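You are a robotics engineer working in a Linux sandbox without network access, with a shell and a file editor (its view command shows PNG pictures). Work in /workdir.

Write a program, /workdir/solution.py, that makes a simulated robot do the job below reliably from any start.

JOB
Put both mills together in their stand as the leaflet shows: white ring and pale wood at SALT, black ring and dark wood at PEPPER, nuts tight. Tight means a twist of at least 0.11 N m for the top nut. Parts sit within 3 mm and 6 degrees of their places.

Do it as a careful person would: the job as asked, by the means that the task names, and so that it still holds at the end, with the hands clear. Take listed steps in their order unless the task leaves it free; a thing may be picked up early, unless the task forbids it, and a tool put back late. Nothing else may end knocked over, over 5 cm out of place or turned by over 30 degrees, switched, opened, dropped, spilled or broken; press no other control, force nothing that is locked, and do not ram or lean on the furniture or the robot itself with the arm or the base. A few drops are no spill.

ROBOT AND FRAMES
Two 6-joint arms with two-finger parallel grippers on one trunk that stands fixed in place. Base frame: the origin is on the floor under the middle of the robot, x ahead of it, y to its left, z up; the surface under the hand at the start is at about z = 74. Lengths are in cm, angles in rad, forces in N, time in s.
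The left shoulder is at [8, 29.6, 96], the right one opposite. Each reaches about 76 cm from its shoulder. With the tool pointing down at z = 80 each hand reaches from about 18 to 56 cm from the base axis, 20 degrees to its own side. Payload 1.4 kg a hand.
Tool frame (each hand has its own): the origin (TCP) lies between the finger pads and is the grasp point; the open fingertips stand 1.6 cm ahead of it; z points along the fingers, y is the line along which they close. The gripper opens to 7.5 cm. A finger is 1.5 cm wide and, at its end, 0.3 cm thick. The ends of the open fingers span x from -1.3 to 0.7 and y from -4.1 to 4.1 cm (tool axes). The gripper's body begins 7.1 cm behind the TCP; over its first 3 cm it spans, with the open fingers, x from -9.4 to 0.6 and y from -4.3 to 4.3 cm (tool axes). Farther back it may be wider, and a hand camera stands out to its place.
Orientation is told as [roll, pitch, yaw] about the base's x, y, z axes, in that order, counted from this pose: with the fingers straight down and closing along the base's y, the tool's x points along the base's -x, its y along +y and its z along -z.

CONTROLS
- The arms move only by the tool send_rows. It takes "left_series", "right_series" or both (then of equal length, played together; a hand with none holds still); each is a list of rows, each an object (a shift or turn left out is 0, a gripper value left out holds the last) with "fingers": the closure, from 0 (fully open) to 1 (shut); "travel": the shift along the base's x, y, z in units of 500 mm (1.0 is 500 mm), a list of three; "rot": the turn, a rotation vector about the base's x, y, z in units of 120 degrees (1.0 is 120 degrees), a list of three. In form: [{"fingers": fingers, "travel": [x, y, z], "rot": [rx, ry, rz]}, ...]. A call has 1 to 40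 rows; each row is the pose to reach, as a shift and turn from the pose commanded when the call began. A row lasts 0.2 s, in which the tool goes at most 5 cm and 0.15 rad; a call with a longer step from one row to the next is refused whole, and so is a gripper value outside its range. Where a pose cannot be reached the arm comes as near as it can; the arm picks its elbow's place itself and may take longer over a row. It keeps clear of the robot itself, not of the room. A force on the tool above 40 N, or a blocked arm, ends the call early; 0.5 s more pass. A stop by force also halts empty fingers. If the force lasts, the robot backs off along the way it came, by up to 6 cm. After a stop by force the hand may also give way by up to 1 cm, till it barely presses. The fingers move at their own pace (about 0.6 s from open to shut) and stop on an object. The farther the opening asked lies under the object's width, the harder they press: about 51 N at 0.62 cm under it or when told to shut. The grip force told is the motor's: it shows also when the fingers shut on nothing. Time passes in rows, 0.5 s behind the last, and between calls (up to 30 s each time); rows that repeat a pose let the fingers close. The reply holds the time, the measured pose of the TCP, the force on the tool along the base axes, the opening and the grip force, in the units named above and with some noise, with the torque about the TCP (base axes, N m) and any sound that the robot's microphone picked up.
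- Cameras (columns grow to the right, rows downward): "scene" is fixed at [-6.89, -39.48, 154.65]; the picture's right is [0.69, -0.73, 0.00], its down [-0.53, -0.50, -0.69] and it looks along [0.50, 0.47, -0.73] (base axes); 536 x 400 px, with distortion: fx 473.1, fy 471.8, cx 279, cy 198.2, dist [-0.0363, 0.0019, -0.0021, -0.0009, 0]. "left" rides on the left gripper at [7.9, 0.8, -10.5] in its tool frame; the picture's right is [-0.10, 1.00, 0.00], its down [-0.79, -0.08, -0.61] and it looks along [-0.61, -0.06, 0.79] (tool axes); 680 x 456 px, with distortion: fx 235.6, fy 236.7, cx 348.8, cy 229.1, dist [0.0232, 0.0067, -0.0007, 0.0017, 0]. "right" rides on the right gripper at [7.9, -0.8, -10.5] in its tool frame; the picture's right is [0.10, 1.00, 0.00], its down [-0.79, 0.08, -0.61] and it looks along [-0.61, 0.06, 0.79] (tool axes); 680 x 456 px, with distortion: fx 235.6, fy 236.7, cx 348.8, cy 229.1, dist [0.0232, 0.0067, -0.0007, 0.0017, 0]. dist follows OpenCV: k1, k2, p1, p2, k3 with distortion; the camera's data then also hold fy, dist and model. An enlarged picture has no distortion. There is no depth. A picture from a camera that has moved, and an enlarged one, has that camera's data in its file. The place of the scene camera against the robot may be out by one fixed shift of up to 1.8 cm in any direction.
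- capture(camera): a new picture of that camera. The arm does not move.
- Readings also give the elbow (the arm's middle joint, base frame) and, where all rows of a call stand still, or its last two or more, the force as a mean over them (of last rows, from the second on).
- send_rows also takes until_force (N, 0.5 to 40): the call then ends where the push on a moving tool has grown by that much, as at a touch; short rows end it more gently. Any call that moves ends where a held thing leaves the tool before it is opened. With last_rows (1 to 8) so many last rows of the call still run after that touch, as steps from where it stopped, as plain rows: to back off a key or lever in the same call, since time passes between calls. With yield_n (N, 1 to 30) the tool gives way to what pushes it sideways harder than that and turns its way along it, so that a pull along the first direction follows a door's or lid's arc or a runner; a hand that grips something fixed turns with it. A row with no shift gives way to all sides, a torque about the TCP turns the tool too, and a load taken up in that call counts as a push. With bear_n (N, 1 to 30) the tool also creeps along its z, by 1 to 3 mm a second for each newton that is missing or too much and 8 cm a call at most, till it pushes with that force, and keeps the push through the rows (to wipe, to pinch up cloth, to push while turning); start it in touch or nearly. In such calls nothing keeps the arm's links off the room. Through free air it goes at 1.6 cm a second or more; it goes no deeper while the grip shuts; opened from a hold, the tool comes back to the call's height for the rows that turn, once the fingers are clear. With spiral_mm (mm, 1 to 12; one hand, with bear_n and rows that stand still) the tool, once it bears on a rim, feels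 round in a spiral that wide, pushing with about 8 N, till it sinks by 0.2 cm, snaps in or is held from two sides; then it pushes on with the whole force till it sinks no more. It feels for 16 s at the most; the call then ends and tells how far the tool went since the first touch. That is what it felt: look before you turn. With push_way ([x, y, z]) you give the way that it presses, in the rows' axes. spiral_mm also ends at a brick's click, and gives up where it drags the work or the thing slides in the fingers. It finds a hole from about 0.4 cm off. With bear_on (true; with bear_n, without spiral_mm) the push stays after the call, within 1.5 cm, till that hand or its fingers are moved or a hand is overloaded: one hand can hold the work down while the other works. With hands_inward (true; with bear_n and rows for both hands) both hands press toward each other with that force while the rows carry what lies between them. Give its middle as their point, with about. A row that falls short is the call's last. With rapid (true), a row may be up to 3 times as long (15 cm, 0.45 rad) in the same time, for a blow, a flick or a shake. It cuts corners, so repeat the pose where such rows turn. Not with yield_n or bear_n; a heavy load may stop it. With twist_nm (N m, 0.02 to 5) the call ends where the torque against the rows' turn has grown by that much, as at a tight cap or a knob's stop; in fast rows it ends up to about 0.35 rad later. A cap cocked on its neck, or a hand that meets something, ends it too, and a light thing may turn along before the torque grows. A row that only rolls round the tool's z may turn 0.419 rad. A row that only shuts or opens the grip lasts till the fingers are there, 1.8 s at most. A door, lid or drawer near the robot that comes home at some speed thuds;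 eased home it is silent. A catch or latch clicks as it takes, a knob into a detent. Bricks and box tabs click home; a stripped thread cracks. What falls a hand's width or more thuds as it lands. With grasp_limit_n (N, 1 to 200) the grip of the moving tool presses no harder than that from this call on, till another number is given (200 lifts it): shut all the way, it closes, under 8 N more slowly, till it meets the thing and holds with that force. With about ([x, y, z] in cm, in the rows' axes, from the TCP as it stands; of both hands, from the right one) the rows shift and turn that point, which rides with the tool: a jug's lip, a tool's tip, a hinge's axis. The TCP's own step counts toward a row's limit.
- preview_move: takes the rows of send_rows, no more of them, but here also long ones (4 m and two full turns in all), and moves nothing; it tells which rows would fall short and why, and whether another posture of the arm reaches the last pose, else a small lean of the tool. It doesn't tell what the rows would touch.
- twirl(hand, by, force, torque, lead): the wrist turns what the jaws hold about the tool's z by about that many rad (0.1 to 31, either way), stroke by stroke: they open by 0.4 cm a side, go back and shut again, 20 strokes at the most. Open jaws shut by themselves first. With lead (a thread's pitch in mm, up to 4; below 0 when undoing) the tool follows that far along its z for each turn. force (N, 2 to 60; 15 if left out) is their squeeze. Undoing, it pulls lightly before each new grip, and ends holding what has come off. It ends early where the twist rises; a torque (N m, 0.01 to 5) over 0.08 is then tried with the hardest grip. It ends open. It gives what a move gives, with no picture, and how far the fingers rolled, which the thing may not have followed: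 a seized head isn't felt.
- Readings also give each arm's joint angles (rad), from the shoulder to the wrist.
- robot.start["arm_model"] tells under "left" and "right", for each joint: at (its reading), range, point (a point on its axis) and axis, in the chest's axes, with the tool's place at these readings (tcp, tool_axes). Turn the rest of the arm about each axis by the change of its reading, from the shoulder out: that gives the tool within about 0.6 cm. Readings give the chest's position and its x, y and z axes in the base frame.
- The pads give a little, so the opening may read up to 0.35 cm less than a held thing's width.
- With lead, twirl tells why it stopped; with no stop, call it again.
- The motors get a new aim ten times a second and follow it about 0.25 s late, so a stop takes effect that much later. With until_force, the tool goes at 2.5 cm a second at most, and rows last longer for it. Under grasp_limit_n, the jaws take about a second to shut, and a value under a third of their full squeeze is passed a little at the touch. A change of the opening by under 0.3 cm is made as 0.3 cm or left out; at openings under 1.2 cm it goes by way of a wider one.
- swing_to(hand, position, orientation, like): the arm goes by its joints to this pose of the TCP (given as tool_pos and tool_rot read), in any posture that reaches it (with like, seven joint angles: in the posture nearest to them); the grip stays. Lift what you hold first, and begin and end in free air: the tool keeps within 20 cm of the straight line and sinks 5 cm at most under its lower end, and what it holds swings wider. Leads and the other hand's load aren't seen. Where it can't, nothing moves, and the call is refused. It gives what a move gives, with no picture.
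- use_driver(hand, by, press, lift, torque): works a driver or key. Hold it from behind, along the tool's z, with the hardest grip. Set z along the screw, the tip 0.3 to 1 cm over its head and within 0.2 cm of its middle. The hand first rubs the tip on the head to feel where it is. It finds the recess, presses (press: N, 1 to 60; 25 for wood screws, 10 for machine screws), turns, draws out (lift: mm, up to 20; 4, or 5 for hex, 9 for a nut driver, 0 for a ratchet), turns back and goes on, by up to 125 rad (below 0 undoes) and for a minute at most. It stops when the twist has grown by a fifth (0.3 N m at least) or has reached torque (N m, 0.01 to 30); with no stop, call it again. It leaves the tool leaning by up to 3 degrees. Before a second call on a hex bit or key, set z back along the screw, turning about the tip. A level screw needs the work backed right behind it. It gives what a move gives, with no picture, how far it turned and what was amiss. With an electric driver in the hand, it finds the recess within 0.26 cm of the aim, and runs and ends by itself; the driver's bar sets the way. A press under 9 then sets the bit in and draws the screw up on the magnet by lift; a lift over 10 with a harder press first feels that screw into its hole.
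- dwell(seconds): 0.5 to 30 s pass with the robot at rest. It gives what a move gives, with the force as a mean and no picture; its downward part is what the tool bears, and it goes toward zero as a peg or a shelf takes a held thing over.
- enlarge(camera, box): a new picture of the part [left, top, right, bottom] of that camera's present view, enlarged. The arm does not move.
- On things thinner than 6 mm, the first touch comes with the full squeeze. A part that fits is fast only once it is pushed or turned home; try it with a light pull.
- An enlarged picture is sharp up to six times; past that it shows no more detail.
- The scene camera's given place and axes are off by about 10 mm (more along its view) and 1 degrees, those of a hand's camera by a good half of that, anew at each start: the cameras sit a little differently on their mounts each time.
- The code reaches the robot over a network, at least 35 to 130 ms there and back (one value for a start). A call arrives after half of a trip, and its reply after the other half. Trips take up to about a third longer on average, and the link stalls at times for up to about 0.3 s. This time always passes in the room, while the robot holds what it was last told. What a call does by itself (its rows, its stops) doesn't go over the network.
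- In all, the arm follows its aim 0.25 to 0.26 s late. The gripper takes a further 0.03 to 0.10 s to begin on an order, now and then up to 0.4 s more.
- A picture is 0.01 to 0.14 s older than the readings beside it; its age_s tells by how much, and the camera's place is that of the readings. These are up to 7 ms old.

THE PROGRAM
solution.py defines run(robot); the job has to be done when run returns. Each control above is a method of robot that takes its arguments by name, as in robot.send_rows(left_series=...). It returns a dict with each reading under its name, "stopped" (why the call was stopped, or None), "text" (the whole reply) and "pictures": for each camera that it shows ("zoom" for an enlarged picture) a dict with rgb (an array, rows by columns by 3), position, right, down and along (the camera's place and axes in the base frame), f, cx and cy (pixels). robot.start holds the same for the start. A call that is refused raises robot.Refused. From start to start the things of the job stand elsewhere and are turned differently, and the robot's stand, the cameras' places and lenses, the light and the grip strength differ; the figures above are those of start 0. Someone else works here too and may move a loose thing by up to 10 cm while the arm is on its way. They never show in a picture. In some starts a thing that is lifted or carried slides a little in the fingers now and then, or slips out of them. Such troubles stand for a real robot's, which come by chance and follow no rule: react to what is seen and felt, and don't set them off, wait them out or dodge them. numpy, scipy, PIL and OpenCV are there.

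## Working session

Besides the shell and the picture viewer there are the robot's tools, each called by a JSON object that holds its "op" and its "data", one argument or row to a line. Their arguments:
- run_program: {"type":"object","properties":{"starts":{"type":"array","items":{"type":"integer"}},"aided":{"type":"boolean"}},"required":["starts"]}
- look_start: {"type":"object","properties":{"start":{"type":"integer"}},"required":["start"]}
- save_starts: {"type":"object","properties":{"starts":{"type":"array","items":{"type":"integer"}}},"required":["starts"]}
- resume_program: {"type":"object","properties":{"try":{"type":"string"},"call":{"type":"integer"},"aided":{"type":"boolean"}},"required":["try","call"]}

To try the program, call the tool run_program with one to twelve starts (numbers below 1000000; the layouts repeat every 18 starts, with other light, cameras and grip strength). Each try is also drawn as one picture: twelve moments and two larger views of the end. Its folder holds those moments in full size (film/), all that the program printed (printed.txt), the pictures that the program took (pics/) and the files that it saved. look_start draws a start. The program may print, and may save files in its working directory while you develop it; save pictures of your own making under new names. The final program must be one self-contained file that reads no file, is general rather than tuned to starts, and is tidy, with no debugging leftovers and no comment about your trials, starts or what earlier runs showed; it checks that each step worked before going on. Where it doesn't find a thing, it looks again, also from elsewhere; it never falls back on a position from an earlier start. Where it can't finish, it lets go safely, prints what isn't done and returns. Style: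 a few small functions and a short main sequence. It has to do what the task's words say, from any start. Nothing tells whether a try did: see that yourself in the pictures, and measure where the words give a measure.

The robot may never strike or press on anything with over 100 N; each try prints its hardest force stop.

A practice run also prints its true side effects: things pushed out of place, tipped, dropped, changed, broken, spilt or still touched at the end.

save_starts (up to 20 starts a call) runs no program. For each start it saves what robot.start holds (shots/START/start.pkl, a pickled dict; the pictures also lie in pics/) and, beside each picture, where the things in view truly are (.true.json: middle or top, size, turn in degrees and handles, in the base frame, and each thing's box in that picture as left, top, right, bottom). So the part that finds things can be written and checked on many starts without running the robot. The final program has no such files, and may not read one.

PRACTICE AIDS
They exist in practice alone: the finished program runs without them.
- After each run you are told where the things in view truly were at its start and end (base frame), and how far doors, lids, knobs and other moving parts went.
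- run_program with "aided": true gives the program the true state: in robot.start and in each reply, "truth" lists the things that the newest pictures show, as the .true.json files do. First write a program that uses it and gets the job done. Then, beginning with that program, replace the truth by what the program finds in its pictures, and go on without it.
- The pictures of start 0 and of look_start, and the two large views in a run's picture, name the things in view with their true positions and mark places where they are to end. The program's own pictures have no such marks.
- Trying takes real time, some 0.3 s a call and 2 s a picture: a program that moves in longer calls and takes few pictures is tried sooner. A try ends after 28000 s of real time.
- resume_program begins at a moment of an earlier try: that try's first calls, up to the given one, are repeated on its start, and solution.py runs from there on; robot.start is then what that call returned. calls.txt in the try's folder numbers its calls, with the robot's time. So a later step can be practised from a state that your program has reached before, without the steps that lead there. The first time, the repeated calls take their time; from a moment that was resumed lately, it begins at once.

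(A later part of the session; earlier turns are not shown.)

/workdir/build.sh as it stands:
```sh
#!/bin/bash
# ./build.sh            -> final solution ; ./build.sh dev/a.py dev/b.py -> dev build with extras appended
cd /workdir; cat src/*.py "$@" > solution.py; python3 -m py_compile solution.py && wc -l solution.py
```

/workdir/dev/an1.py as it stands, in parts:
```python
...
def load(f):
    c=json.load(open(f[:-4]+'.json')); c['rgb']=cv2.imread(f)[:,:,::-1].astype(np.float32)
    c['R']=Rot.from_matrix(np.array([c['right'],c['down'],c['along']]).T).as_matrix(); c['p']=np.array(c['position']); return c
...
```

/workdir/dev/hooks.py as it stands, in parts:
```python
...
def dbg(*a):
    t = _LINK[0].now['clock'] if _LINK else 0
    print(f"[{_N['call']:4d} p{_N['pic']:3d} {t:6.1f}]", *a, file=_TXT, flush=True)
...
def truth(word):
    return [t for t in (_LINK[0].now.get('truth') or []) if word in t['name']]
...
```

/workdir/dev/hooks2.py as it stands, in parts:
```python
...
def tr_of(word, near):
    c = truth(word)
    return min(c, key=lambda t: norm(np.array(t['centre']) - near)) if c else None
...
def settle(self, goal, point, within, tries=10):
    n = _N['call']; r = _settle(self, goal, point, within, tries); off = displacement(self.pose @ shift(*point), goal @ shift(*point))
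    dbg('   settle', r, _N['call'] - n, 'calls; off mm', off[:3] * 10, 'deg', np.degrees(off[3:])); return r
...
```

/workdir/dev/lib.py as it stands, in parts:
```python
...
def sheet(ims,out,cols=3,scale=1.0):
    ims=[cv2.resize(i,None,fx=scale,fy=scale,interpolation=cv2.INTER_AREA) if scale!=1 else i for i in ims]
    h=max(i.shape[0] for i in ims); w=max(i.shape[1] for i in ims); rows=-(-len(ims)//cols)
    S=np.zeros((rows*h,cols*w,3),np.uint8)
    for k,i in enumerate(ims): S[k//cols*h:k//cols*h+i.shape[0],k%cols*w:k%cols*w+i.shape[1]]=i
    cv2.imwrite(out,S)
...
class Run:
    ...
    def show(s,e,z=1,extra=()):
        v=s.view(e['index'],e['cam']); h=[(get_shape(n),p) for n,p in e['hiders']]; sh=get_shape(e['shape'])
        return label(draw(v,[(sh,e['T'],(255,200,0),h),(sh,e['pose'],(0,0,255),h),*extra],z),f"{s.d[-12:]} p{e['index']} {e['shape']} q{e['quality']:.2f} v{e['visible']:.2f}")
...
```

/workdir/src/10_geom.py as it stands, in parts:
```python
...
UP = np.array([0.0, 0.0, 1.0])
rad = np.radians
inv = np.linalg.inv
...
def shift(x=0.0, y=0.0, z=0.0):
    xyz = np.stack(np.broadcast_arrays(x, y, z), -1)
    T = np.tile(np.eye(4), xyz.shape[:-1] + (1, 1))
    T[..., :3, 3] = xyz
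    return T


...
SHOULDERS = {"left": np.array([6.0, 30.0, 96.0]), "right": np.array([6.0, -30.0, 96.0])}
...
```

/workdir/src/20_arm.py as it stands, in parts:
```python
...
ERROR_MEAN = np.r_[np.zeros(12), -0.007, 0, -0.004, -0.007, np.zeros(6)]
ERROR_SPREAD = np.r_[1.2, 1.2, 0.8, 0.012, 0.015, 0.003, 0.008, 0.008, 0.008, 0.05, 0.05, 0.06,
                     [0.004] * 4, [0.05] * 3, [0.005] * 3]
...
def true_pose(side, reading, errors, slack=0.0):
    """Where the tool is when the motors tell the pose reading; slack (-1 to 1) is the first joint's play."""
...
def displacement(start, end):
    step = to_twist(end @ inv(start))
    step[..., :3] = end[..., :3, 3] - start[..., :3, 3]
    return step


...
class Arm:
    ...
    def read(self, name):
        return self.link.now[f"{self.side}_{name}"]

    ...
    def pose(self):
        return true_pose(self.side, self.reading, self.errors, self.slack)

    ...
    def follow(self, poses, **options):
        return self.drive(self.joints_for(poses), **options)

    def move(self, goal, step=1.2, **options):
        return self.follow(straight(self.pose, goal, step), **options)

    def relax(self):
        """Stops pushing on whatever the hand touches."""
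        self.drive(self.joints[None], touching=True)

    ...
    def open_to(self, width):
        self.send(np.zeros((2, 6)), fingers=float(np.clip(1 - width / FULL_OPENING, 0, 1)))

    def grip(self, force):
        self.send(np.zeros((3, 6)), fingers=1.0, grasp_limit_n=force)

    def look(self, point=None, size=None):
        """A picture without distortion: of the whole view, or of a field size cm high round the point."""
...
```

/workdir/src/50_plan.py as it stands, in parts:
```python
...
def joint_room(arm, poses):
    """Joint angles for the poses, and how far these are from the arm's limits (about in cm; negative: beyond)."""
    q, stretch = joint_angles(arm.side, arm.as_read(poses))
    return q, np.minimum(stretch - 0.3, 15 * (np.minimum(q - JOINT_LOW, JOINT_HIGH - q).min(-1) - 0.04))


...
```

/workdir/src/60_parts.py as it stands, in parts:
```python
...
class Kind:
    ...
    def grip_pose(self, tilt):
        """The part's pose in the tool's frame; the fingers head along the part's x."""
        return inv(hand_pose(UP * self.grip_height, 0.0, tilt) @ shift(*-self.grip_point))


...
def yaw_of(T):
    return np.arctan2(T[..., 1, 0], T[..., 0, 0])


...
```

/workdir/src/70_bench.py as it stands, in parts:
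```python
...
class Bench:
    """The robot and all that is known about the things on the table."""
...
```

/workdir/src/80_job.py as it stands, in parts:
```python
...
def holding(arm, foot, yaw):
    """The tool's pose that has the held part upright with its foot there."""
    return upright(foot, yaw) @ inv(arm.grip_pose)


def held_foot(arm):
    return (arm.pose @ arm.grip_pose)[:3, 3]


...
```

```bash
cd /workdir && cat > tmp/a.py <<'E'
exec(open('dev/lib.py').read())
r=Run('014_start5')
for e in r.log:
    if e['kind']=='call' and e['n'] in (224,225,226,227,228,229,233,234):
        n=e['now']; 
        for s in ('left','right'):
            print(e['n'],s,np.array(n[s+'_joint angles']),n[s+'_ft_torque'],n[s+'_ft_force'],n[s+'_tool_pos'])
print([e for e in r.log if e['kind']=='call' and e['n']==226][0]['now']['text'])
E
python3 tmp/a.py; grep -n "PLAN\|watcher\|TROUBLE\|Trouble" runs/014_start5/log.txt | cut -c1-160
```

```text
224 left [ 1.06 -0.43  0.    2.46  0.29  2.29  0.62] [0.0, 0.01, 0.03] [-1.4, 0.0, 1.1] [27.98, 9.17, 97.16]
224 right [ 0.79  0.74  0.    1.01  0.97  1.32 -0.67] [0.04, -0.03, 0.02] [-1.5, -1.0, -1.1] [41.32, 7.68, 93.44]
225 left [ 1.06 -0.43  0.    2.46  0.29  2.29  0.62] [0.01, -0.04, 0.04] [-1.0, -0.9, 1.6] [27.98, 9.18, 97.15]
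225 right [ 0.79  0.76  0.    1.01  0.97  1.32 -0.67] [0.02, 0.03, 0.0] [-0.2, 0.4, 0.9] [41.26, 7.69, 92.55]
226 left [ 1.05 -0.43  0.    2.46  0.32  2.33  0.62] [-0.45, -0.11, -0.17] [-2.9, 3.0, 2.6] [28.33, 10.34, 97.09]
226 right [0.85 0.83 0.   0.89 1.1  1.9  0.64] [0.87, -0.15, 0.95] [-0.9, -8.2, -2.8] [41.53, 6.54, 92.32]
227 left [ 1.05 -0.43  0.    2.46  0.32  2.33  0.62] [-0.15, -0.03, 0.02] [-0.5, 2.8, 2.4] [28.39, 10.3, 97.18]
227 right [0.85 0.84 0.   0.87 1.11 1.9  0.62] [0.37, -0.17, 0.41] [3.3, 2.5, 0.3] [41.64, 6.5, 92.4]
228 left [ 1.05 -0.43  0.    2.46  0.31  2.32  0.62] [-0.08, 0.01, -0.02] [-0.6, 0.9, 1.5] [28.24, 10.03, 97.09]
228 right [0.85 0.84 0.   0.87 1.12 1.9  0.62] [0.25, -0.12, 0.3] [0.1, -2.1, -1.3] [41.48, 6.09, 92.22]
3:[  54 p 24  105.5] PLAN spindle right [ 64.  -16.7  74. ] [40.    5.42 67.3 ] 4.344526993692118
9:[  67 p 27  126.4]    watcher [31.45 13.82 82.65]
23:[  85 p 33  152.8] PLAN ring right [29.7 -2.9 74. ] [45.   63.83 39.29] 4.378241431356496
29:[  95 p 36  169.5]    watcher [30.55 16.33 90.64]
38:[ 118 p 40  205.5] PLAN barrel right [ 49.4 -10.7  74. ] [45.   16.47 39.29] 4.4399794114584505
44:[ 128 p 43  221.5]    watcher [33.43 17.91 83.64]
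62:[ 169 p 49  272.8] PLAN head left [64.7  8.9 74. ] [ 38.   -19.77 -34.  ] 4.438364621306196
68:[ 182 p 52  293.0]    watcher [29.35 -5.21 94.46]
85:[ 204 p 58  323.5] PLAN nut right [ 47.8 -36.1  74. ] [ 25.   -15.8   39.29] 4.439842491629591
92:[ 214 p 61  341.3]    watcher [27.98  9.54 96.76]Traceback (most recent call last):
  File "/workdir/tmp/a.py", line 7, in <module>
    print(e['n'],s,np.array(n[s+'_joint angles']),n[s+'_ft_torque'],n[s+'_ft_force'],n[s+'_tool_pos'])
                            ~^^^^^^^^^^^^^^^^^^^
KeyError: 'left_joint angles'
```

View /workdir/runs/014_start5/film/08_465s.png

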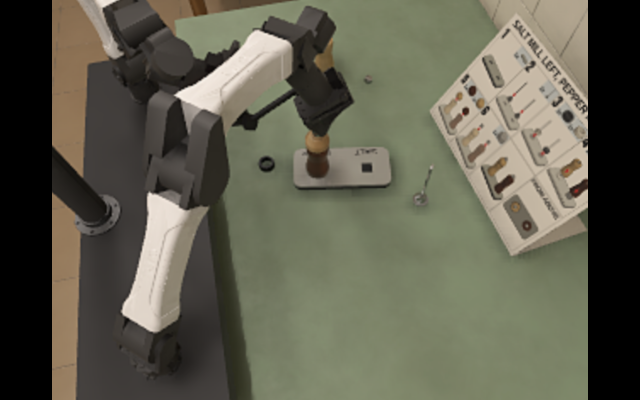

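```bash
cd /workdir/runs/014_start5 && grep "stroke\|open " log.txt | sed -n '25,200p' | sed -E 's/nut est//; s/ax \[[^]]*\] yaw [-0-9.]+//; s/ahead.*//; s/ +/ /g' | awk 'NR%2==1 || NR>30' | cut -c1-150; tail -12 log.txt | cut -c1-200; tail -5 calls.txt
```

```text
[ 324 p 67 521.9] stroke 12 [41.2 6.11 90.75] | truth [41.2, 6.0, 90.7] z 89.7 yaw -37.0 tilt 4 | F [3.6, -0.2, 2.1] Tz 0.77 w 2.07 
[ 332 p 67 535.5] stroke 13 [41.16 6.11 90.79] | truth [41.1, 6.1, 90.7] z 89.7 yaw -110.0 tilt 3 | F [0.7, -3.4, 0.6] Tz 0.81 w 2.07 
[ 341 p 67 549.8] stroke 14 [40.84 6.09 90.37] | truth [40.9, 6.0, 90.7] z 89.7 yaw 179.0 tilt 3 | F [1.5, -5.9, -0.4] Tz 0.89 w 2.09 
[ 349 p 67 563.6] stroke 15 [41.13 6.09 90.75] | truth [41.0, 6.0, 90.7] z 89.7 yaw 106.0 tilt 3 | F [-0.3, -6.1, 0.4] Tz 0.85 w 2.05 
[ 357 p 67 577.0] stroke 16 [41.02 5.92 90.78] | truth [41.1, 5.9, 90.6] z 89.7 yaw 34.0 tilt 4 | F [-1.7, -8.5, 0.2] Tz 0.85 w 2.09 
[ 365 p 68 589.9] stroke 17 [41.02 6.1 90.75] | truth [41.0, 6.0, 90.6] z 89.6 yaw -38.0 tilt 3 | F [-2.8, -9.5, 0.8] Tz 0.86 w 2.07 
[ 373 p 68 603.4] stroke 18 [40.98 5.98 90.39] | truth [40.9, 5.9, 90.6] z 89.6 yaw -110.0 tilt 3 | F [-3.1, -9.8, -0.9] Tz 0.8 w 2.09 
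[ 380 p 68 616.0] stroke 19 [40.93 6.14 90.67] | truth [41.0, 6.1, 90.6] z 89.6 yaw 179.0 tilt 3 | F [2.7, -3.3, 1.8] Tz 0.91 w 2.09 
[ 389 p 68 630.3] stroke 20 [40.88 5.92 90.43] | truth [40.9, 5.9, 90.6] z 89.6 yaw 107.0 tilt 4 | F [-1.0, -5.4, 0.0] Tz 0.74 w 2.09 
[ 397 p 68 644.0] stroke 21 [40.88 5.91 90.43] | truth [40.9, 5.9, 90.5] z 89.6 yaw 35.0 tilt 4 | F [-2.3, -8.4, 0.8] Tz 0.8 w 2.09 
[ 403 p 68 656.0] stroke 22 [40.96 6.03 90.57] | truth [41.0, 6.0, 90.5] z 89.5 yaw -38.0 tilt 3 | F [-1.0, -6.9, -0.7] Tz 0.78 w 2.09 
[ 410 p 68 668.6] stroke 23 [40.87 6.1 90.48] | truth [41.0, 6.1, 90.5] z 89.5 yaw -109.0 tilt 3 | F [0.9, -4.0, 0.9] Tz 0.85 w 2.09 
[ 418 p 68 682.1] stroke 24 [40.98 5.99 90.39] | truth [41.0, 5.9, 90.5] z 89.5 yaw 178.0 tilt 4 | F [-1.7, -8.3, 0.8] Tz 0.84 w 2.09 
[ 427 p 69 695.9] stroke 25 [40.74 6.17 90.33] | truth [41.0, 6.1, 90.5] z 89.5 yaw 107.0 tilt 3 | F [-4.2, -10.6, 0.4] Tz 0.88 w 2.09 
[ 434 p 69 708.5] stroke 26 [41.08 6.13 90.33] | truth [41.1, 6.1, 90.4] z 89.5 yaw 35.0 tilt 3 | F [-2.1, -8.2, -0.8] Tz 0.91 w 2.09 
[ 443 p 69 723.0] stroke 27 [40.98 6.19 90.29] | truth [41.0, 6.1, 90.4] z 89.5 yaw -37.0 tilt 3 | F [-4.3, -10.1, -0.5] Tz 0.84 w 2.09 
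[ 445 p 69 725.0] open [40.94 5.95 90.35] | truth [40.5, 6.5, 90.4] z 89.5 yaw -36.0 tilt 1 | F [-1.9, -4.2, -1.2] Tz 0.24 w 3.38 
[ 452 p 69 737.2] stroke 28 [40.97 6.13 90.36] | truth [41.1, 6.1, 90.4] z 89.4 yaw -108.0 tilt 3 | F [1.9, -5.8, 0.5] Tz 0.81 w 2.09 
[ 454 p 69 739.4] open [41.01 5.92 90.4 ] | truth [40.5, 6.5, 90.4] z 89.4 yaw -107.0 tilt 1 | F [-1.5, -3.3, -0.8] Tz 0.26 w 3.38 
[ 459 p 69 749.9] stroke 29 [41.04 6.23 90.71] | truth [41.0, 6.2, 90.4] z 89.4 yaw -173.0 tilt 3 | F [-2.4, -8.0, -0.7] Tz 0.95 w 2.07 
[ 461 p 69 752.0] open [41.02 6.1 90.75] | truth [40.5, 6.7, 90.3] z 89.4 yaw -172.0 tilt 0 | F [0.5, -0.9, 0.5] Tz 0.27 w 3.38 
[ 466 p 69 762.8] stroke 30 [41.4 5.89 90.44] | truth [40.6, 5.8, 90.4] z 89.5 yaw 171.0 tilt 4 | F [-5.0, -9.2, -0.1] Tz 0.69 w 1.78 
[ 468 p 69 765.6] open [41.61 5.67 90.59] | truth [40.5, 6.7, 90.3] z 89.4 yaw 171.0 tilt 0 | F [0.7, 1.2, 1.1] Tz 0.01 w 3.4 
[ 472 p 69 776.2] stroke 31 [41.52 6.12 90.49] | truth [40.3, 6.8, 90.3] z 89.4 yaw 171.0 tilt 1 | F [0.8, -0.1, 0.4] Tz 0.05 w 0.0 
[ 474 p 69 778.5] open [41.56 6.14 90.71] | truth [40.5, 6.7, 90.3] z 89.4 yaw 174.0 tilt 0 | F [-0.1, -1.3, -1.3] Tz -0.01 w 3.4 
[ 479 p 69 790.6] stroke 32 [40.91 5.98 90.1 ] | truth [39.9, 3.8, 90.6] z 89.5 yaw 175.0 tilt 11 | F [-1.2, -3.4, -0.3] Tz 0.37 w 0.0 
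[ 481 p 69 792.8] open [40.86 5.93 90.02] | truth [39.6, 1.7, 90.4] z 89.1 yaw 174.0 tilt 20 | F [2.0, 2.0, -0.2] Tz 0.05 w 3.4 
[ 472 p 69  776.2]       torque [-0.02, 0.0, 0.05]
[ 474 p 69  778.5] open       nut est [41.56  6.14 90.71] ax [-1.61  1.  ] yaw 2.8 | truth [40.5, 6.7, 90.3] z 89.4 yaw 174.0 tilt 0 | F [-0.1, -1.3, -1.3] Tz -0.01 w 3.4 ahead [ 0  0 -1  1  0  0]
[ 477 p 69  784.0]    settle True 2 calls; off mm [0.86 0.34 1.61] deg [ 0.32 -0.16  0.39]
[ 479 p 69  790.6] stroke 32  nut est [40.91  5.98 90.1 ] ax [-0.1   0.66] yaw -0.0 | truth [39.9, 3.8, 90.6] z 89.5 yaw 175.0 tilt 11 | F [-1.2, -3.4, -0.3] Tz 0.37 w 0.0 ahead [ 10  25 -30  15 -10 -
[ 479 p 69  790.6]       torque [0.2, -0.06, 0.37]
[ 481 p 69  792.8] open       nut est [40.86  5.93 90.02] ax [0.01 0.77] yaw 0.2 | truth [39.6, 1.7, 90.4] z 89.1 yaw 174.0 tilt 20 | F [2.0, 2.0, -0.2] Tz 0.05 w 3.4 ahead [ 4  2 -6  3 -5 -7]
[ 484 p 70  795.0] TEXT heard: thud
[ 485 p 70  796.7] end        spindle est [40.53  6.65 82.93] ax [0.06 0.06] yaw -101.8 | truth [39.0, -4.0, 77.6] z 74.0 yaw 127.0 tilt 102
[ 485 p 70  796.7] end        ring est [40.59  6.76 77.2 ] ax [-0.01  0.14] yaw 39.3 | truth [39.8, 1.5, 78.7] z 76.2 yaw 134.0 tilt 102
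[ 485 p 70  796.7] end        barrel est [40.7   6.83 81.01] ax [-0.02 -0.21] yaw 39.3 | truth [39.2, -2.2, 77.8] z 73.4 yaw -3.0 tilt 102
[ 485 p 70  796.7] end        head est [40.54  6.75 87.26] ax [-0.1   0.02] yaw -34.0 | truth [38.3, -8.3, 76.6] z 73.1 yaw 134.0 tilt 102
[ 485 p 70  796.7] real 1392.460030078888
481 792.8 s send_rows
482 792.9 s enlarge
483 793.8 s send_rows
484 795.0 s send_rows
485 796.7 s send_rows
```

```bash
cd /workdir/runs/014_start0 && grep -n "PLAN" log.txt | cut -c1-140; awk '/PLAN head/{f=1} f' log.txt | sed -E 's/ahead.*//; s/ +/ /g; s/\[ /[/g' | cut -c1-190 | sed -n '6,36p'
```

```text
3:[  54 p 24   96.0] PLAN spindle left [65.5 23.5 74. ] [ 40.   -13.73  11.4 ] 4.402718497374286
23:[  84 p 33  138.9] PLAN ring left [32.5 -3.5 74. ] [ 45.   -59.15  -0.86] 4.425024798207913
38:[ 116 p 40  191.7] PLAN barrel left [43.7 49.2 74. ] [45.   34.49 -0.86] 4.438240583834938
72:[ 168 p 51  255.7] PLAN head left [37.2 27.6 74. ] [ 38.   -26.9   -8.36] 4.330563882880501
[177 p 54 266.9] grip head est [36.89 27.71 78.87] ax [0.56 -0.06] yaw -27.0 | truth [37.1, 27.6, 78.7] z 76.5 yaw -93.0 tilt 0 | F [0.1, -0.2, -3.5] Tz 0.0 w 5.08 
[178 p 54 270.0] watcher [49.08 7.55 94.74]
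[181 p 56 276.1] measure HEAD p [54, 55] q [0.96 0.18] change mm [0.02 0.04 -0.01] [0.1 -0. -0. ]
[181 p 56 276.1] grip head est [52.62 23.09 94.64] ax [0.3 -0.06] yaw -8.5 | truth [52.7, 23.2, 94.7] z 92.5 yaw -74.0 tilt 0 | F [-2.5, 0.4, -1.7] Tz -0.02 w 5.08 
[185 p 56 279.3] settle True 3 calls; off mm [0.25 1.07 0.82] deg [0.09 0.28 0.5 ]
[187 p 58 279.3] measure HEAD p [56, 57] q [0.95 0.21] change mm [0.06 -0.01 -0.06] [0.01 -0. 0. ]
[187 p 58 279.3] grip head est [52.8 23.01 93.21] ax [-1.15 0.22] yaw -8.9 | truth [52.9, 23.1, 93.2] z 90.9 yaw -74.0 tilt 2 | F [4.1, 0.2, -0.7] Tz 0.05 w 5.08 
[187 p 58 279.3] measure SPINDLE p [56, 57] q [0.87 0.73] change mm [-1.5 -1.59 0.72] [0.12 0.41 0. ]
[187 p 58 279.3] gate [53.03 23.03 90.42]
[191 p 58 282.7] settle True 4 calls; off mm [-0.23 -0.35 0.96] deg [0.06 0.03 -0.17]
[192 p 58 283.8] dip head est [53.41 23.07 92.52] ax [-0.52 -0.02] yaw -8.1 | truth [53.5, 23.1, 92.6] z 90.4 yaw -74.0 tilt 1 | F [-5.9, 1.0, -1.1] Tz 0.0 w 5.08 
[192 p 58 283.8] foot [53.43 23.07 90.32]
[193 p 58 285.0] dip head est [53.76 22.99 92.54] ax [-1.18 0.13] yaw -8.1 | truth [53.9, 23.1, 92.6] z 90.3 yaw -74.0 tilt 1 | F [-0.3, 0.0, 2.0] Tz -0.01 w 5.08 
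[193 p 58 285.0] foot [53.81 22.99 90.34]
[194 p 58 285.8] settle True 0 calls; off mm [0.32 -0.74 2.14] deg [-0.28 -0.09 -0.03]
[196 p 60 285.8] measure HEAD p [58, 59] q [0.95 0.2 ] change mm [-0.15 0.05 0.06] [0.11 0.25 0. ]
[196 p 60 285.8] grip head est [53.04 23.08 93.11] ax [-0.52 -0.25] yaw -8.3 | truth [53.1, 23.2, 93.1] z 90.8 yaw -74.0 tilt 1 | F [1.2, 0.5, -2.1] Tz -0.02 w 5.08 
[196 p 60 285.8] measure SPINDLE p [58, 59] q [0.9 0.68] change mm [0.61 -2.02 0.59] [-0.14 -0.67 -0. ]
[196 p 60 285.8] gate [52.95 23.05 90.4 ]
[200 p 60 289.1] settle True 4 calls; off mm [0.24 -0.43 0.94] deg [-0.38 -0.28 0.09]
[201 p 60 290.2] dip head est [52.94 23.04 92.52] ax [0.13 -0.22] yaw -8.5 | truth [53.1, 23.1, 92.6] z 90.4 yaw -74.0 tilt 0 | F [-1.6, -0.4, 1.1] Tz 0.02 w 5.08 
[201 p 60 290.2] foot [52.94 23.05 90.32]
[202 p 60 291.4] dip head est [52.96 23.04 92.53] ax [0.07 -0.2 ] yaw -8.5 | truth [53.1, 23.1, 92.6] z 90.4 yaw -74.0 tilt 0 | F [-1.4, 0.4, 1.8] Tz -0.01 w 5.08 
[202 p 60 291.4] foot [52.96 23.04 90.33]
[208 p 60 296.0] settle True 5 calls; off mm [0.46 0.11 1.79] deg [0.11 -0.4 0.23]
[210 p 62 296.0] measure HEAD p [60, 61] q [0.94 0.23] change mm [-0.04 0.03 0.02] [0.1 0.14 0. ]
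[210 p 62 296.0] grip head est [52.97 23.04 93.13] ax [-0.32 0.14] yaw -8.6 | truth [53.0, 23.1, 93.1] z 90.8 yaw -74.0 tilt 1 | F [-0.2, -0.5, -2.5] Tz 0.02 w 5.08 
[210 p 62 296.0] measure SPINDLE p [60, 61] q [0.88 0.71] change mm [-1.19 -1.35 0.53] [0.03 0.22 0. ]
[210 p 62 296.0] gate [53.01 23.07 90.4 ]
[219 p 62 303.4] settle True 9 calls; off mm [-0.23 0.41 -0.28] deg [0.08 -0.14 0.27]
[220 p 62 304.6] dip head est [53.24 23. 92.52] ax [-0.14 0.18] yaw -8.6 | truth [53.4, 23.1, 92.6] z 90.4 yaw -74.0 tilt 1 | F [-3.5, 1.0, 1.6] Tz 0.01 w 5.08 
```

```bash
cd /workdir && cat > tmp/a.py <<'E'
exec(open('dev/lib.py').read())
r=Run('014_start0')
fs=[e for e in r.fits if e['index'] in (58,59)]
sheet([r.show(e) for e in fs],'tmp/o.png',2,0.9)
for i in (58,59):
    print([ (t['name'],t['centre'],t['tilt']) for t in r.views[i]['truth'] if t['centre'][2]>77])
E
python3 tmp/a.py
```

```text
[('mill spindle', [34.2, 9.6, 81.6], 0), ('grinding ring', [52.9, 23.2, 77.1], 0), ('mill barrel', [53.0, 23.3, 80.9], 0), ('mill spindle', [52.8, 23.2, 82.8], 0), ('mill barrel', [68.7, 8.8, 78.9], 0), ('mill head', [53.2, 23.2, 93.1], 1), ('mills leaflet', [83.2, 10.5, 87.3], 0)]
[('mill spindle', [34.2, 9.6, 81.6], 0), ('grinding ring', [52.9, 23.2, 77.1], 0), ('mill barrel', [53.0, 23.3, 80.9], 0), ('mill spindle', [52.8, 23.2, 82.8], 0), ('mill barrel', [68.7, 8.8, 78.9], 0), ('mill head', [53.1, 23.2, 93.1], 1), ('mills leaflet', [83.2, 10.5, 87.3], 0)]
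```

View /workdir/tmp/o.png

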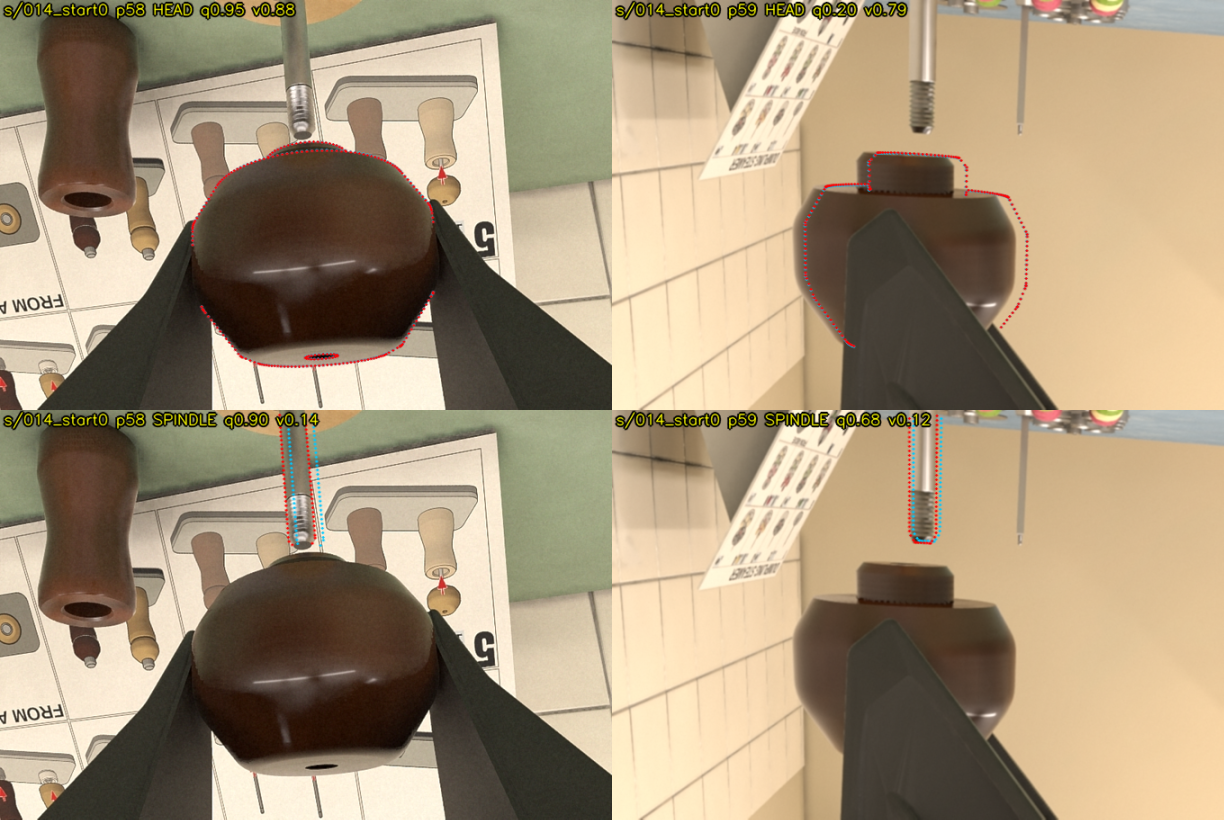

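```bash
cd /workdir/runs/014_start8 && grep -n "PLAN" log.txt | cut -c1-140; awk '/PLAN nut/{f=1} f' log.txt | grep -v "foot \|settle" | sed -E 's/ahead.*//; s/ +/ /g; s/\[ /[/g' | cut -c1-170 | sed -n '6,30p'; echo; cd ../014_start2; grep -n "PLAN\|watcher" log.txt | cut -c1-140; tail -14 log.txt | cut -c1-150
```

```text
3:[  54 p 24  101.3] PLAN spindle left [49.3 18.1 74. ] [ 40.   -15.37 -27.25] 4.437851555476254
23:[  88 p 33  150.1] PLAN ring right [35.4 -3.1 74. ] [45.   42.46 39.63] 4.4390009097862375
38:[ 117 p 40  200.1] PLAN barrel left [54.4 25.9 74. ] [ 45.    -4.84 -28.15] 4.438787532777061
62:[ 158 p 49  260.0] PLAN head left [43.  37.1 74. ] [ 38.    10.86 -28.15] 4.438779056457953
85:[ 194 p 58  310.3] PLAN nut right [ 59.  -18.7  74. ] [38.   12.04 39.63] 4.138629418964486
[203 p 61 323.6] CALL 203
[204 p 61 328.0] watcher [37.57 8.46 94.05]
[207 p 63 333.2] measure NUT p [61, 62] q [0.92 0.46] change mm [0.17 -0.05 0.04] [0.05 -0.43 0.01]
[207 p 63 333.2] grip nut est [49.3 6. 91.35] ax [1.39 1.49] yaw 79.8 | truth [49.0, 5.5, 91.2] z 90.2 yaw -46.0 tilt 3 | F [1.8, 2.0, -1.5] Tz -0.01 w 2.11 
[213 p 65 337.3] measure NUT p [63, 64] q [0.94 0.56] change mm [0.07 0.49 -0.45] [0.09 0.05 0. ]
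[213 p 65 337.3] grip nut est [49.99 6.58 92.08] ax [-0.35 -0.41] yaw 79.5 | truth [49.6, 6.0, 91.9] z 91.0 yaw -46.0 tilt 0 | F [1.4, 1.4, -1.2] Tz -0.04 w 2.11 
[213 p 65 337.3] measure SPINDLE p [63, 64] q [0.59 0.77] change mm [0.81 0.71 0.24] [-1.02 1.41 -0. ]
[213 p 65 337.3] gate [50.44 6.67 90.36]
[224 p 65 348.0] dip nut est [50.31 6.57 91.73] ax [-0.22 -1. ] yaw 79.9 | truth [50.0, 6.2, 91.7] z 90.8 yaw -47.0 tilt 1 | F [2.7, 2.6, 1.7] Tz -0.04 w 2.11 
[225 p 65 349.2] dip nut est [50.87 7.12 92.35] ax [-2.13 -2.83] yaw 80.1 | truth [50.1, 6.4, 91.7] z 90.8 yaw -48.0 tilt 2 | F [-2.0, -0.9, 0.9] Tz 0.03 w 2.14 
[230 p 67 351.8] measure NUT p [65, 66] q [0.92 0.58] change mm [-0.27 -0.23 1.28] [-0.22 1.2 0.01]
[230 p 67 351.8] grip nut est [50.33 6.51 91.86] ax [0.57 -0.26] yaw 79.7 | truth [49.9, 6.0, 91.7] z 90.8 yaw -48.0 tilt 1 | F [-2.0, -0.4, -0.2] Tz -0.02 w 2.14 
[230 p 67 351.8] measure SPINDLE p [65, 66] q [0.31 0.6 ] change mm [-0.47 -0.7 -2.14] [1.27 -0.79 0. ]
[230 p 67 351.8] gate [49.73 5.92 90.12]
[241 p 67 362.5] dip nut est [49.97 6.31 91.48] ax [-0.72 -1.44] yaw 79.8 | truth [49.9, 6.2, 91.7] z 90.7 yaw -49.0 tilt 2 | F [4.1, 2.0, 4.9] Tz 0.05 w 2.14 
[242 p 67 364.0] dip nut est [50.16 6.6 91.46] ax [-0.94 -2.08] yaw 80.0 | truth [50.1, 6.5, 91.7] z 90.7 yaw -50.0 tilt 3 | F [4.4, 1.9, 5.4] Tz 0.03 w 2.14 
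[249 p 69 368.2] measure NUT p [67, 68] q [0.89 0.71] change mm [-0.05 0.25 0.85] [0.97 0.3 0. ]
[249 p 69 368.2] grip nut est [49.77 5.91 91.66] ax [0.26 -0.72] yaw 79.4 | truth [49.7, 5.7, 91.7] z 90.8 yaw -50.0 tilt 0 | F [-3.9, -1.6, -0.5] Tz 0.02 w 2.14 
[249 p 69 368.2] measure SPINDLE p [67, 68] q [0.28 0.45] change mm [0. 0. 0.] [-0. 0. 0.]
[249 p 69 368.2] gate [49.98 6.33 90.34]
[260 p 69 379.4] dip nut est [50.41 6.81 91.1 ] ax [-0.46 -0.66] yaw 79.3 | truth [50.3, 6.8, 91.6] z 90.6 yaw -52.0 tilt 5 | F [-4.3, -3.1, 0.2] Tz 0.0 w 2.14 
[261 p 69 380.6] dip nut est [51.13 7.66 91.3 ] ax [-2.08 -2.88] yaw 79.7 | truth [50.9, 7.6, 91.5] z 90.4 yaw -55.0 tilt 8 | F [-4.5, -1.6, 2.0] Tz -0.06 w 2.18 
[274 p 71 390.9] measure NUT p [69, 70] q [0.91 0.59] change mm [-0.31 -0.86 1.26] [-1.75 1.02 -0.02]
[274 p 71 390.9] grip nut est [50.03 6.29 92.04] ax [0.14 1.4 ] yaw 79.8 | truth [49.9, 6.0, 91.9] z 90.9 yaw -56.0 tilt 2 | F [5.8, 3.7, -1.7] Tz -0.01 w 2.11 
[274 p 71 390.9] measure SPINDLE p [69, 70] q [0.34 0.77] change mm [-0.75 -0.88 -3.15] [1.61 -1.34 -0. ]

3:[  54 p 24  108.3] PLAN spindle right [ 58.8 -20.   74. ] [40.   10.72 52.76] 4.439917015500807
9:[  65 p 27  124.8]    watcher [27.82 19.15 82.31]
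23:[  86 p 33  153.5] PLAN ring right [38.7 -8.3 74. ] [38.   33.57 53.31] 4.3399939218684365
29:[  96 p 36  169.4]    watcher [20.22 15.81 95.41]
40:[ 115 p 40  197.9] PLAN barrel left [40.6 51.1 74. ] [ 45.    31.38 -45.97] 4.4369561013008205
46:[ 131 p 43  218.2]    watcher [27.68 -3.64 84.52]
64:[ 165 p 49  260.9] PLAN head left [58.5 29.7 74. ] [ 38.    -0.33 -38.47] 4.438661142137337
70:[ 177 p 52  278.5]    watcher [25.21 -6.47 95.66]
87:[ 199 p 58  306.6] PLAN nut right [ 55.7 -29.8  74. ] [25.    0.23 53.31] 4.439998582156833
94:[ 209 p 61  323.5]    watcher [20.55  5.85 95.76]
102:    bench.go(watcher, side)
[ 209 p 61  323.5] Traceback (most recent call last):
  File "solution.py", line 1236, in run
    try: f(robot)
         ~^^^^^^^
  File "solution.py", line 1307, in run
    r = put_in(b, arm, mill, put); save_log()
  File "solution.py", line 1151, in put_in
    bench.go(watcher, side)
    ~~~~~~~~^^^^^^^^^^^^^^^
  File "solution.py", line 968, in go
    raise Trouble(f"the {arm.side} arm did not get through")
<run_path>.Trouble: the left arm did not get through

[ 209 p 61  323.5] real 328.907030582428
```

```bash
cd /workdir && cat > tmp/a.py <<'E'
exec(open('dev/lib.py').read())
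r=Run('014_start5')
for e in r.log:
    if e['kind']=='call' and e['n'] in (225,452,459,461,466,468,472,479):
        T=e['now']['truth']; 
        print(e['n'],[(t['name'][-6:],t['centre'],t['yaw']) for t in T if 'stand' in t['name'] or t['centre'][2]>82 and 'leaf' not in t['name']])
e=[e for e in r.log if e['kind']=='call' and e['n']==459][0]
print(e['now']['text'][:1500]); print([t for t in e['now']['truth'] if 'nut' in t['name']])
E
python3 tmp/a.py; python3 - <<'E'
import json
for t in json.load(open('/workdir/shots/13/pics/000_scene.true.json'))['things']: print({k:v for k,v in t.items() if k in('name','centre','yaw','tilt','size')})
E
```

```text
225 [(' stand', [46.3, 6.1, 75.0], 168.0), ('l head', [40.6, 6.7, 87.2], -89.0), ('pindle', [40.6, 6.7, 82.8], -101.0), ('op nut', [40.5, 6.6, 91.1], -160.0)]
452 [(' stand', [46.3, 6.1, 75.0], 168.0), ('l head', [41.0, 6.2, 87.3], -107.0), ('pindle', [40.8, 6.4, 82.9], -105.0), ('op nut', [41.1, 6.1, 90.4], -108.0)]
459 [(' stand', [46.3, 6.1, 75.0], 168.0), ('l head', [40.9, 6.2, 87.3], -108.0), ('pindle', [40.7, 6.4, 82.9], -105.0), ('op nut', [41.0, 6.2, 90.4], -173.0)]
461 [(' stand', [46.3, 6.1, 75.0], 168.0), ('l head', [40.5, 6.7, 87.2], -108.0), ('pindle', [40.5, 6.7, 82.8], -105.0), ('op nut', [40.5, 6.7, 90.3], -172.0)]
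466 [(' stand', [46.3, 6.1, 75.0], 168.0), ('l head', [40.6, 5.9, 87.4], -108.0), ('pindle', [40.6, 6.2, 82.9], -105.0), ('op nut', [40.6, 5.8, 90.4], 171.0)]
468 [(' stand', [46.3, 6.1, 75.0], 168.0), ('l head', [40.5, 6.6, 87.2], -108.0), ('pindle', [40.5, 6.7, 82.8], -105.0), ('op nut', [40.5, 6.7, 90.3], 171.0)]
472 [(' stand', [46.3, 6.1, 75.0], 168.0), ('l head', [40.3, 6.7, 87.2], -108.0), ('pindle', [40.4, 6.7, 82.8], -105.0), ('op nut', [40.3, 6.8, 90.3], 171.0)]
479 [(' stand', [46.3, 6.1, 75.0], 168.0), ('l head', [40.0, 4.4, 87.5], -108.0), ('pindle', [40.2, 5.3, 83.2], -104.0), ('op nut', [39.9, 3.8, 90.6], 175.0)]
clock: 749.9
left_tool_pos: [28.13, 10.33, 96.81]
left_tool_rot: [-0.033, -1.028, -0.089]
left_ft_force: [-2.5, 4.0, 1.9]
left_ft_torque: [-0.44, -0.08, -0.21]
left_width: 7.45
left_gripper_force: 0.1
left_joint angles: [1.054, -0.433, 0.0, 2.468, 0.319, 2.325, 0.62]
left_elbow: [1.5, 37.9, 119.99]
right_tool_pos: [41.26, 6.74, 92.18]
right_tool_rot: [-0.04, -0.466, 0.176]
right_ft_force: [-2.4, -8.0, -0.7]
right_ft_torque: [0.66, -0.07, 0.95]
right_width: 2.07
right_gripper_force: 11.6
right_joint angles: [0.86, 0.794, 0.0, 0.958, 1.042, 1.892, 0.637]
right_elbow: [19.6, -14.2, 114.5]
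right joints allow a turn about the tool's z of: [1.222, -1.92]
chest position: [0.01, -0.01, 96.0]
chest axes: [[1.0, 0.0, 0.0001], [0.0, 1.0, 0.0], [-0.0001, 0.0, 1.0]]
[{'name': 'top nut', 'centre': [60.2, 31.9, 74.9], 'size': [2.2, 2.1, 1.8], 'yaw': 139.0, 'tilt': 0, 'foot_top_z': [74.0, 75.8]}, {'name': 'top nut', 'centre': [41.0, 6.2, 90.4], 'size': [2.2, 2.1, 1.8], 'yaw': -173.0, 'tilt': 3, 'foot_top_z': [89.4, 91.4]}]
{'name': 'mill stand', 'centre': [46.1, -23.1, 75.0], 'size': [22.4, 10.4, 2.0], 'yaw': 125.0, 'tilt': 0}
{'name': 'mill spindle', 'centre': [40.3, -33.6, 81.6], 'size': [3.5, 3.5, 15.2], 'yaw': 88.0, 'tilt': 0}
{'name': 'grinding ring', 'centre': [28.5, -17.1, 74.8], 'size': [3.8, 3.8, 1.6], 'yaw': -19.0, 'tilt': 0}
{'name': 'mill barrel', 'centre': [66.7, -18.1, 78.9], 'size': [5.4, 5.4, 9.8], 'yaw': 173.0, 'tilt': 0}
{'name': 'mill head', 'centre': [41.6, -49.4, 76.2], 'size': [5.2, 5.2, 4.4], 'yaw': -112.0, 'tilt': 0}
{'name': 'mill spindle', 'centre': [22.7, -45.0, 81.6], 'size': [3.5, 3.5, 15.2], 'yaw': 54.0, 'tilt': 0}
{'name': 'grinding ring', 'centre': [47.4, 1.8, 74.8], 'size': [3.8, 3.8, 1.6], 'yaw': 100.0, 'tilt': 0}
{'name': 'mill barrel', 'centre': [13.6, -56.7, 76.5], 'size': [5.4, 5.4, 9.8], 'yaw': -174.0, 'tilt': 92}
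{'name': 'mill head', 'centre': [56.6, -8.6, 76.2], 'size': [5.2, 5.2, 4.4], 'yaw': -67.0, 'tilt': 0}
{'name': 'top nut', 'centre': [78.1, -18.1, 74.9], 'size': [2.2, 2.1, 1.8], 'yaw': -116.0, 'tilt': 0}
{'name': 'top nut', 'centre': [46.8, -62.8, 74.9], 'size': [2.2, 2.1, 1.8], 'yaw': -135.0, 'tilt': 0}
{'name': 'mills leaflet', 'centre': [73.7, -50.4, 87.3], 'size': [42.0, 19.3, 26.5], 'yaw': -128.0, 'tilt': 0}
```

```bash
cd /workdir
cat > tmp/mkstate.py <<'E'
exec(open('dev/lib.py').read())
r=Run('014_start5'); out={}
for side in SHOULDERS:
    V=[v for v in r.views.values() if v['side']==side and v['index']>=24]
    R=np.array([v['reading'] for v in V]); S=np.array([v['slack'] for v in V]); T=np.array([v['tool'] for v in V])
    f=lambda z:np.r_[(displacement(true_pose(side,R,ERROR_MEAN+z*ERROR_SPREAD,S),T)/np.r_[[.001]*3,[2e-5]*3]).ravel(),z]
    res=least_squares(f,np.zeros(22)); print(side,len(V),abs(res.fun[:-22]).max())
    v=[v for v in V if v['index']<=65][-1]
    out[side]=dict(errors=(ERROR_MEAN+res.x*ERROR_SPREAD).tolist(),mount=(inv(v['tool'])@v['pose']).tolist(),slack=v['slack'])
e=[e for e in r.fits if e['shape']=='NUT' and e['index']==63][0]
out['grip']=(inv(r.views[63]['tool'])@e['pose']).tolist()
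open('tmp/state5.py','w').write('\nSTATE = '+repr(out)+'\n')
E
python3 tmp/mkstate.py; sed -n 92,103p runs/014_start5/log.txt | cut -c1-150
cat > dev/e12.py <<'E'
@guarded
def run(robot):
    robot.start['pictures'] = {s: robot.capture(camera=s)['pictures'][s] for s in SHOULDERS}
    b = Bench(robot); _LINK.append(b.link)
    for a in b.arms: a.errors = np.array(STATE[a.side]['errors']); a.mount = np.array(STATE[a.side]['mount']); a.slack = STATE[a.side]['slack']
    left, arm = b.arms; arm.grip_pose = np.array(STATE['grip'])
    left.move(shift(-2, 22, 6) @ left.pose, 3.0)
    arm.look(arm.pose[:3, 3], 8)
    foot = held_foot(arm); yaw = yaw_of(arm.pose @ arm.grip_pose); dbg('foot', foot, np.degrees(yaw))
    def state(tag):
        t = tr_of('nut', foot); h = tr_of('head', foot); s = truth('stand')
        dbg(tag, 'hand', np.round(np.degrees(yaw_of(arm.pose @ arm.grip_pose)), 1), held_foot(arm), 'nut', t['centre'], t['foot_top_z'][0], t['yaw'], t['tilt'], 'head', h and h['yaw'], 'stand', s and s[0]['yaw'],
            'T', arm.read('ft_torque'), 'F', arm.read('ft_force'), 'w', arm.width, 'g', arm.read('gripper_force'), 'a6', round(arm.ahead[5] * 1000)); return t
    yaws = rad(np.arange(115, -25, -5.0)); room = joint_room(arm, holding(arm, foot, yaws))[1]; dbg('room', room); yaws = yaws[room > 0.8]; dbg(np.degrees(yaws))
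    G = NUTS.grip_pose(rad(25))
    arm.follow(holding(arm, foot - 0.15 * UP, yaws[yaws < yaw]), touching=True); t = state('first'); foot[2] = held_foot(arm)[2]
    def regrip(force):
        arm.relax(); arm.open_to(3.6); state('  open'); arm.grip_pose = G
        now = yaw_of(arm.pose @ G)
        arm.follow(holding(arm, foot, np.linspace(now, yaws[0], 16)[1:])); arm.settle(holding(arm, foot, yaws[0]), G[:3, 3], 0.12); arm.grip(force); state('  grip')
    for k in range(30):
        foot[2] = t['foot_top_z'][0] + 0.08
        regrip(10)
        if t['foot_top_z'][0] < 89.45: break
        arm.follow(holding(arm, foot - 0.15 * UP, yaws[1::2]), touching=True); t = state(f'stroke {k}')
    for force in (10, 10, 20, 35, 50):
        for y in yaws[2::2]:
            arm.follow(holding(arm, foot - 0.1 * UP, np.array([y + rad(5), y])), touching=True); state(f'step {force}')
            if abs(arm.width - 2.07) > 0.2: return
        arm.look(foot + UP, 6); regrip({10: 10, 20: 35, 35: 50, 50: 50}[force] if force != 10 or locals().get('second') is None else 20); second = True
    arm.relax(); arm.open_to(4.4); arm.move(arm.pose @ shift(z=-5.5))
E
./build.sh dev/hooks.py dev/hooks2.py tmp/state5.py dev/e12.py
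```

```text
left 21 0.005804250449159554
right 25 0.008981565724930363
[ 214 p 61  341.3]    watcher [27.98  9.54 96.76]
[ 217 p 63  346.5]    measure NUT p [61, 62] q [0.95 0.23] change mm [ 0.02  0.06 -0.05] [ 0.03 -0.08  0.  ]
[ 217 p 63  346.5] grip       nut est [40.36  6.69 93.21] ax [0.19 0.48] yaw 79.2 | truth [40.4, 6.7, 93.3] z 92.4 yaw -160.0 tilt 1 | F [-2.0, -2.9, 
[ 219 p 63  348.5]    settle True 1 calls; off mm [ 1.06  0.18 -0.15] deg [ 0.19  0.07 -0.2 ]
[ 221 p 65  348.5]    measure NUT p [63, 64] q [0.96 0.15] change mm [ 0.04 -0.04 -0.03] [-0.07 -0.02 -0.  ]
[ 221 p 65  348.5] grip       nut est [40.44  6.76 92.01] ax [-0.67 -0.34] yaw 79.5 | truth [40.4, 6.8, 92.1] z 91.2 yaw -160.0 tilt 1 | F [-4.1, -4.4
[ 221 p 65  348.5]    measure SPINDLE p [63, 64] q [0.97 0.33] change mm [-0.02 -0.13 -0.71] [ 0.25  0.06 -0.  ]
[ 221 p 65  348.5]    gate [40.55  6.57 90.46]
[ 224 p 65  351.7]    settle True 3 calls; off mm [ 0.29 -0.06  0.57] deg [ 0.16  0.12 -0.11]
[ 225 p 65  352.9] dip        nut est [40.53  6.56 91.04] ax [0.02 0.38] yaw 79.3 | truth [40.5, 6.6, 91.1] z 90.2 yaw -160.0 tilt 1 | F [-0.2, 0.4, 0
[ 225 p 65  352.9]       foot [40.53  6.56 90.14]
[ 225 p 65  352.9] CALL 225
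1318 solution.py
```

{"op": "resume_program", "data": {
  "try": "014_start5",
  "call": 225,
  "aided": true
}}

```text
start 5: the program ran to its end; ended at 781 s after 204 calls; force stops 0; side effects: none; picture: runs/015_start5/film.png
truly, at the start (base frame, cm): mill stand middle [46.3, 6.1, 75.0], turned 168.0 degrees; mill spindle middle [61.5, -6.2, 81.6], turned -88.0 degrees; grinding ring middle [29.7, -2.9, 74.8], turned -74.0 degrees; mill barrel middle [49.9, 39.6, 78.9], turned -132.0 degrees; mill head middle [64.7, 8.9, 76.2], turned -74.0 degrees; mill spindle middle [64.0, -16.7, 81.6], turned -164.0 degrees; grinding ring middle [29.4, 11.7, 74.8], turned 82.0 degrees; mill barrel middle [49.4, -10.7, 78.9], turned -28.0 degrees; mill head middle [49.7, 29.7, 76.2], turned -33.0 degrees; top nut middle [60.2, 31.9, 74.9], turned 139.0 degrees; top nut middle [47.8, -36.1, 74.9], turned 105.0 degrees
truly, at the end (base frame, cm): mill stand middle [46.3, 6.1, 75.0], turned 168.0 degrees; mill spindle middle [61.5, -6.2, 81.6], turned -88.0 degrees; mill barrel middle [49.9, 39.6, 78.9], turned -132.0 degrees; mill head middle [40.6, 6.8, 87.2], turned -92.0 degrees; mill spindle middle [40.5, 6.7, 82.8], turned -105.0 degrees; grinding ring middle [29.4, 11.7, 74.8], turned 82.0 degrees; mill barrel middle [40.6, 6.8, 80.9], turned -10.0 degrees; mill head middle [49.7, 29.7, 76.2], turned -33.0 degrees; top nut middle [60.2, 31.9, 74.9], turned 139.0 degrees; top nut middle [40.5, 6.7, 90.3], turned 119.0 degrees; mills leaflet middle [83.8, -2.0, 87.3], turned -85.0 degrees
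```

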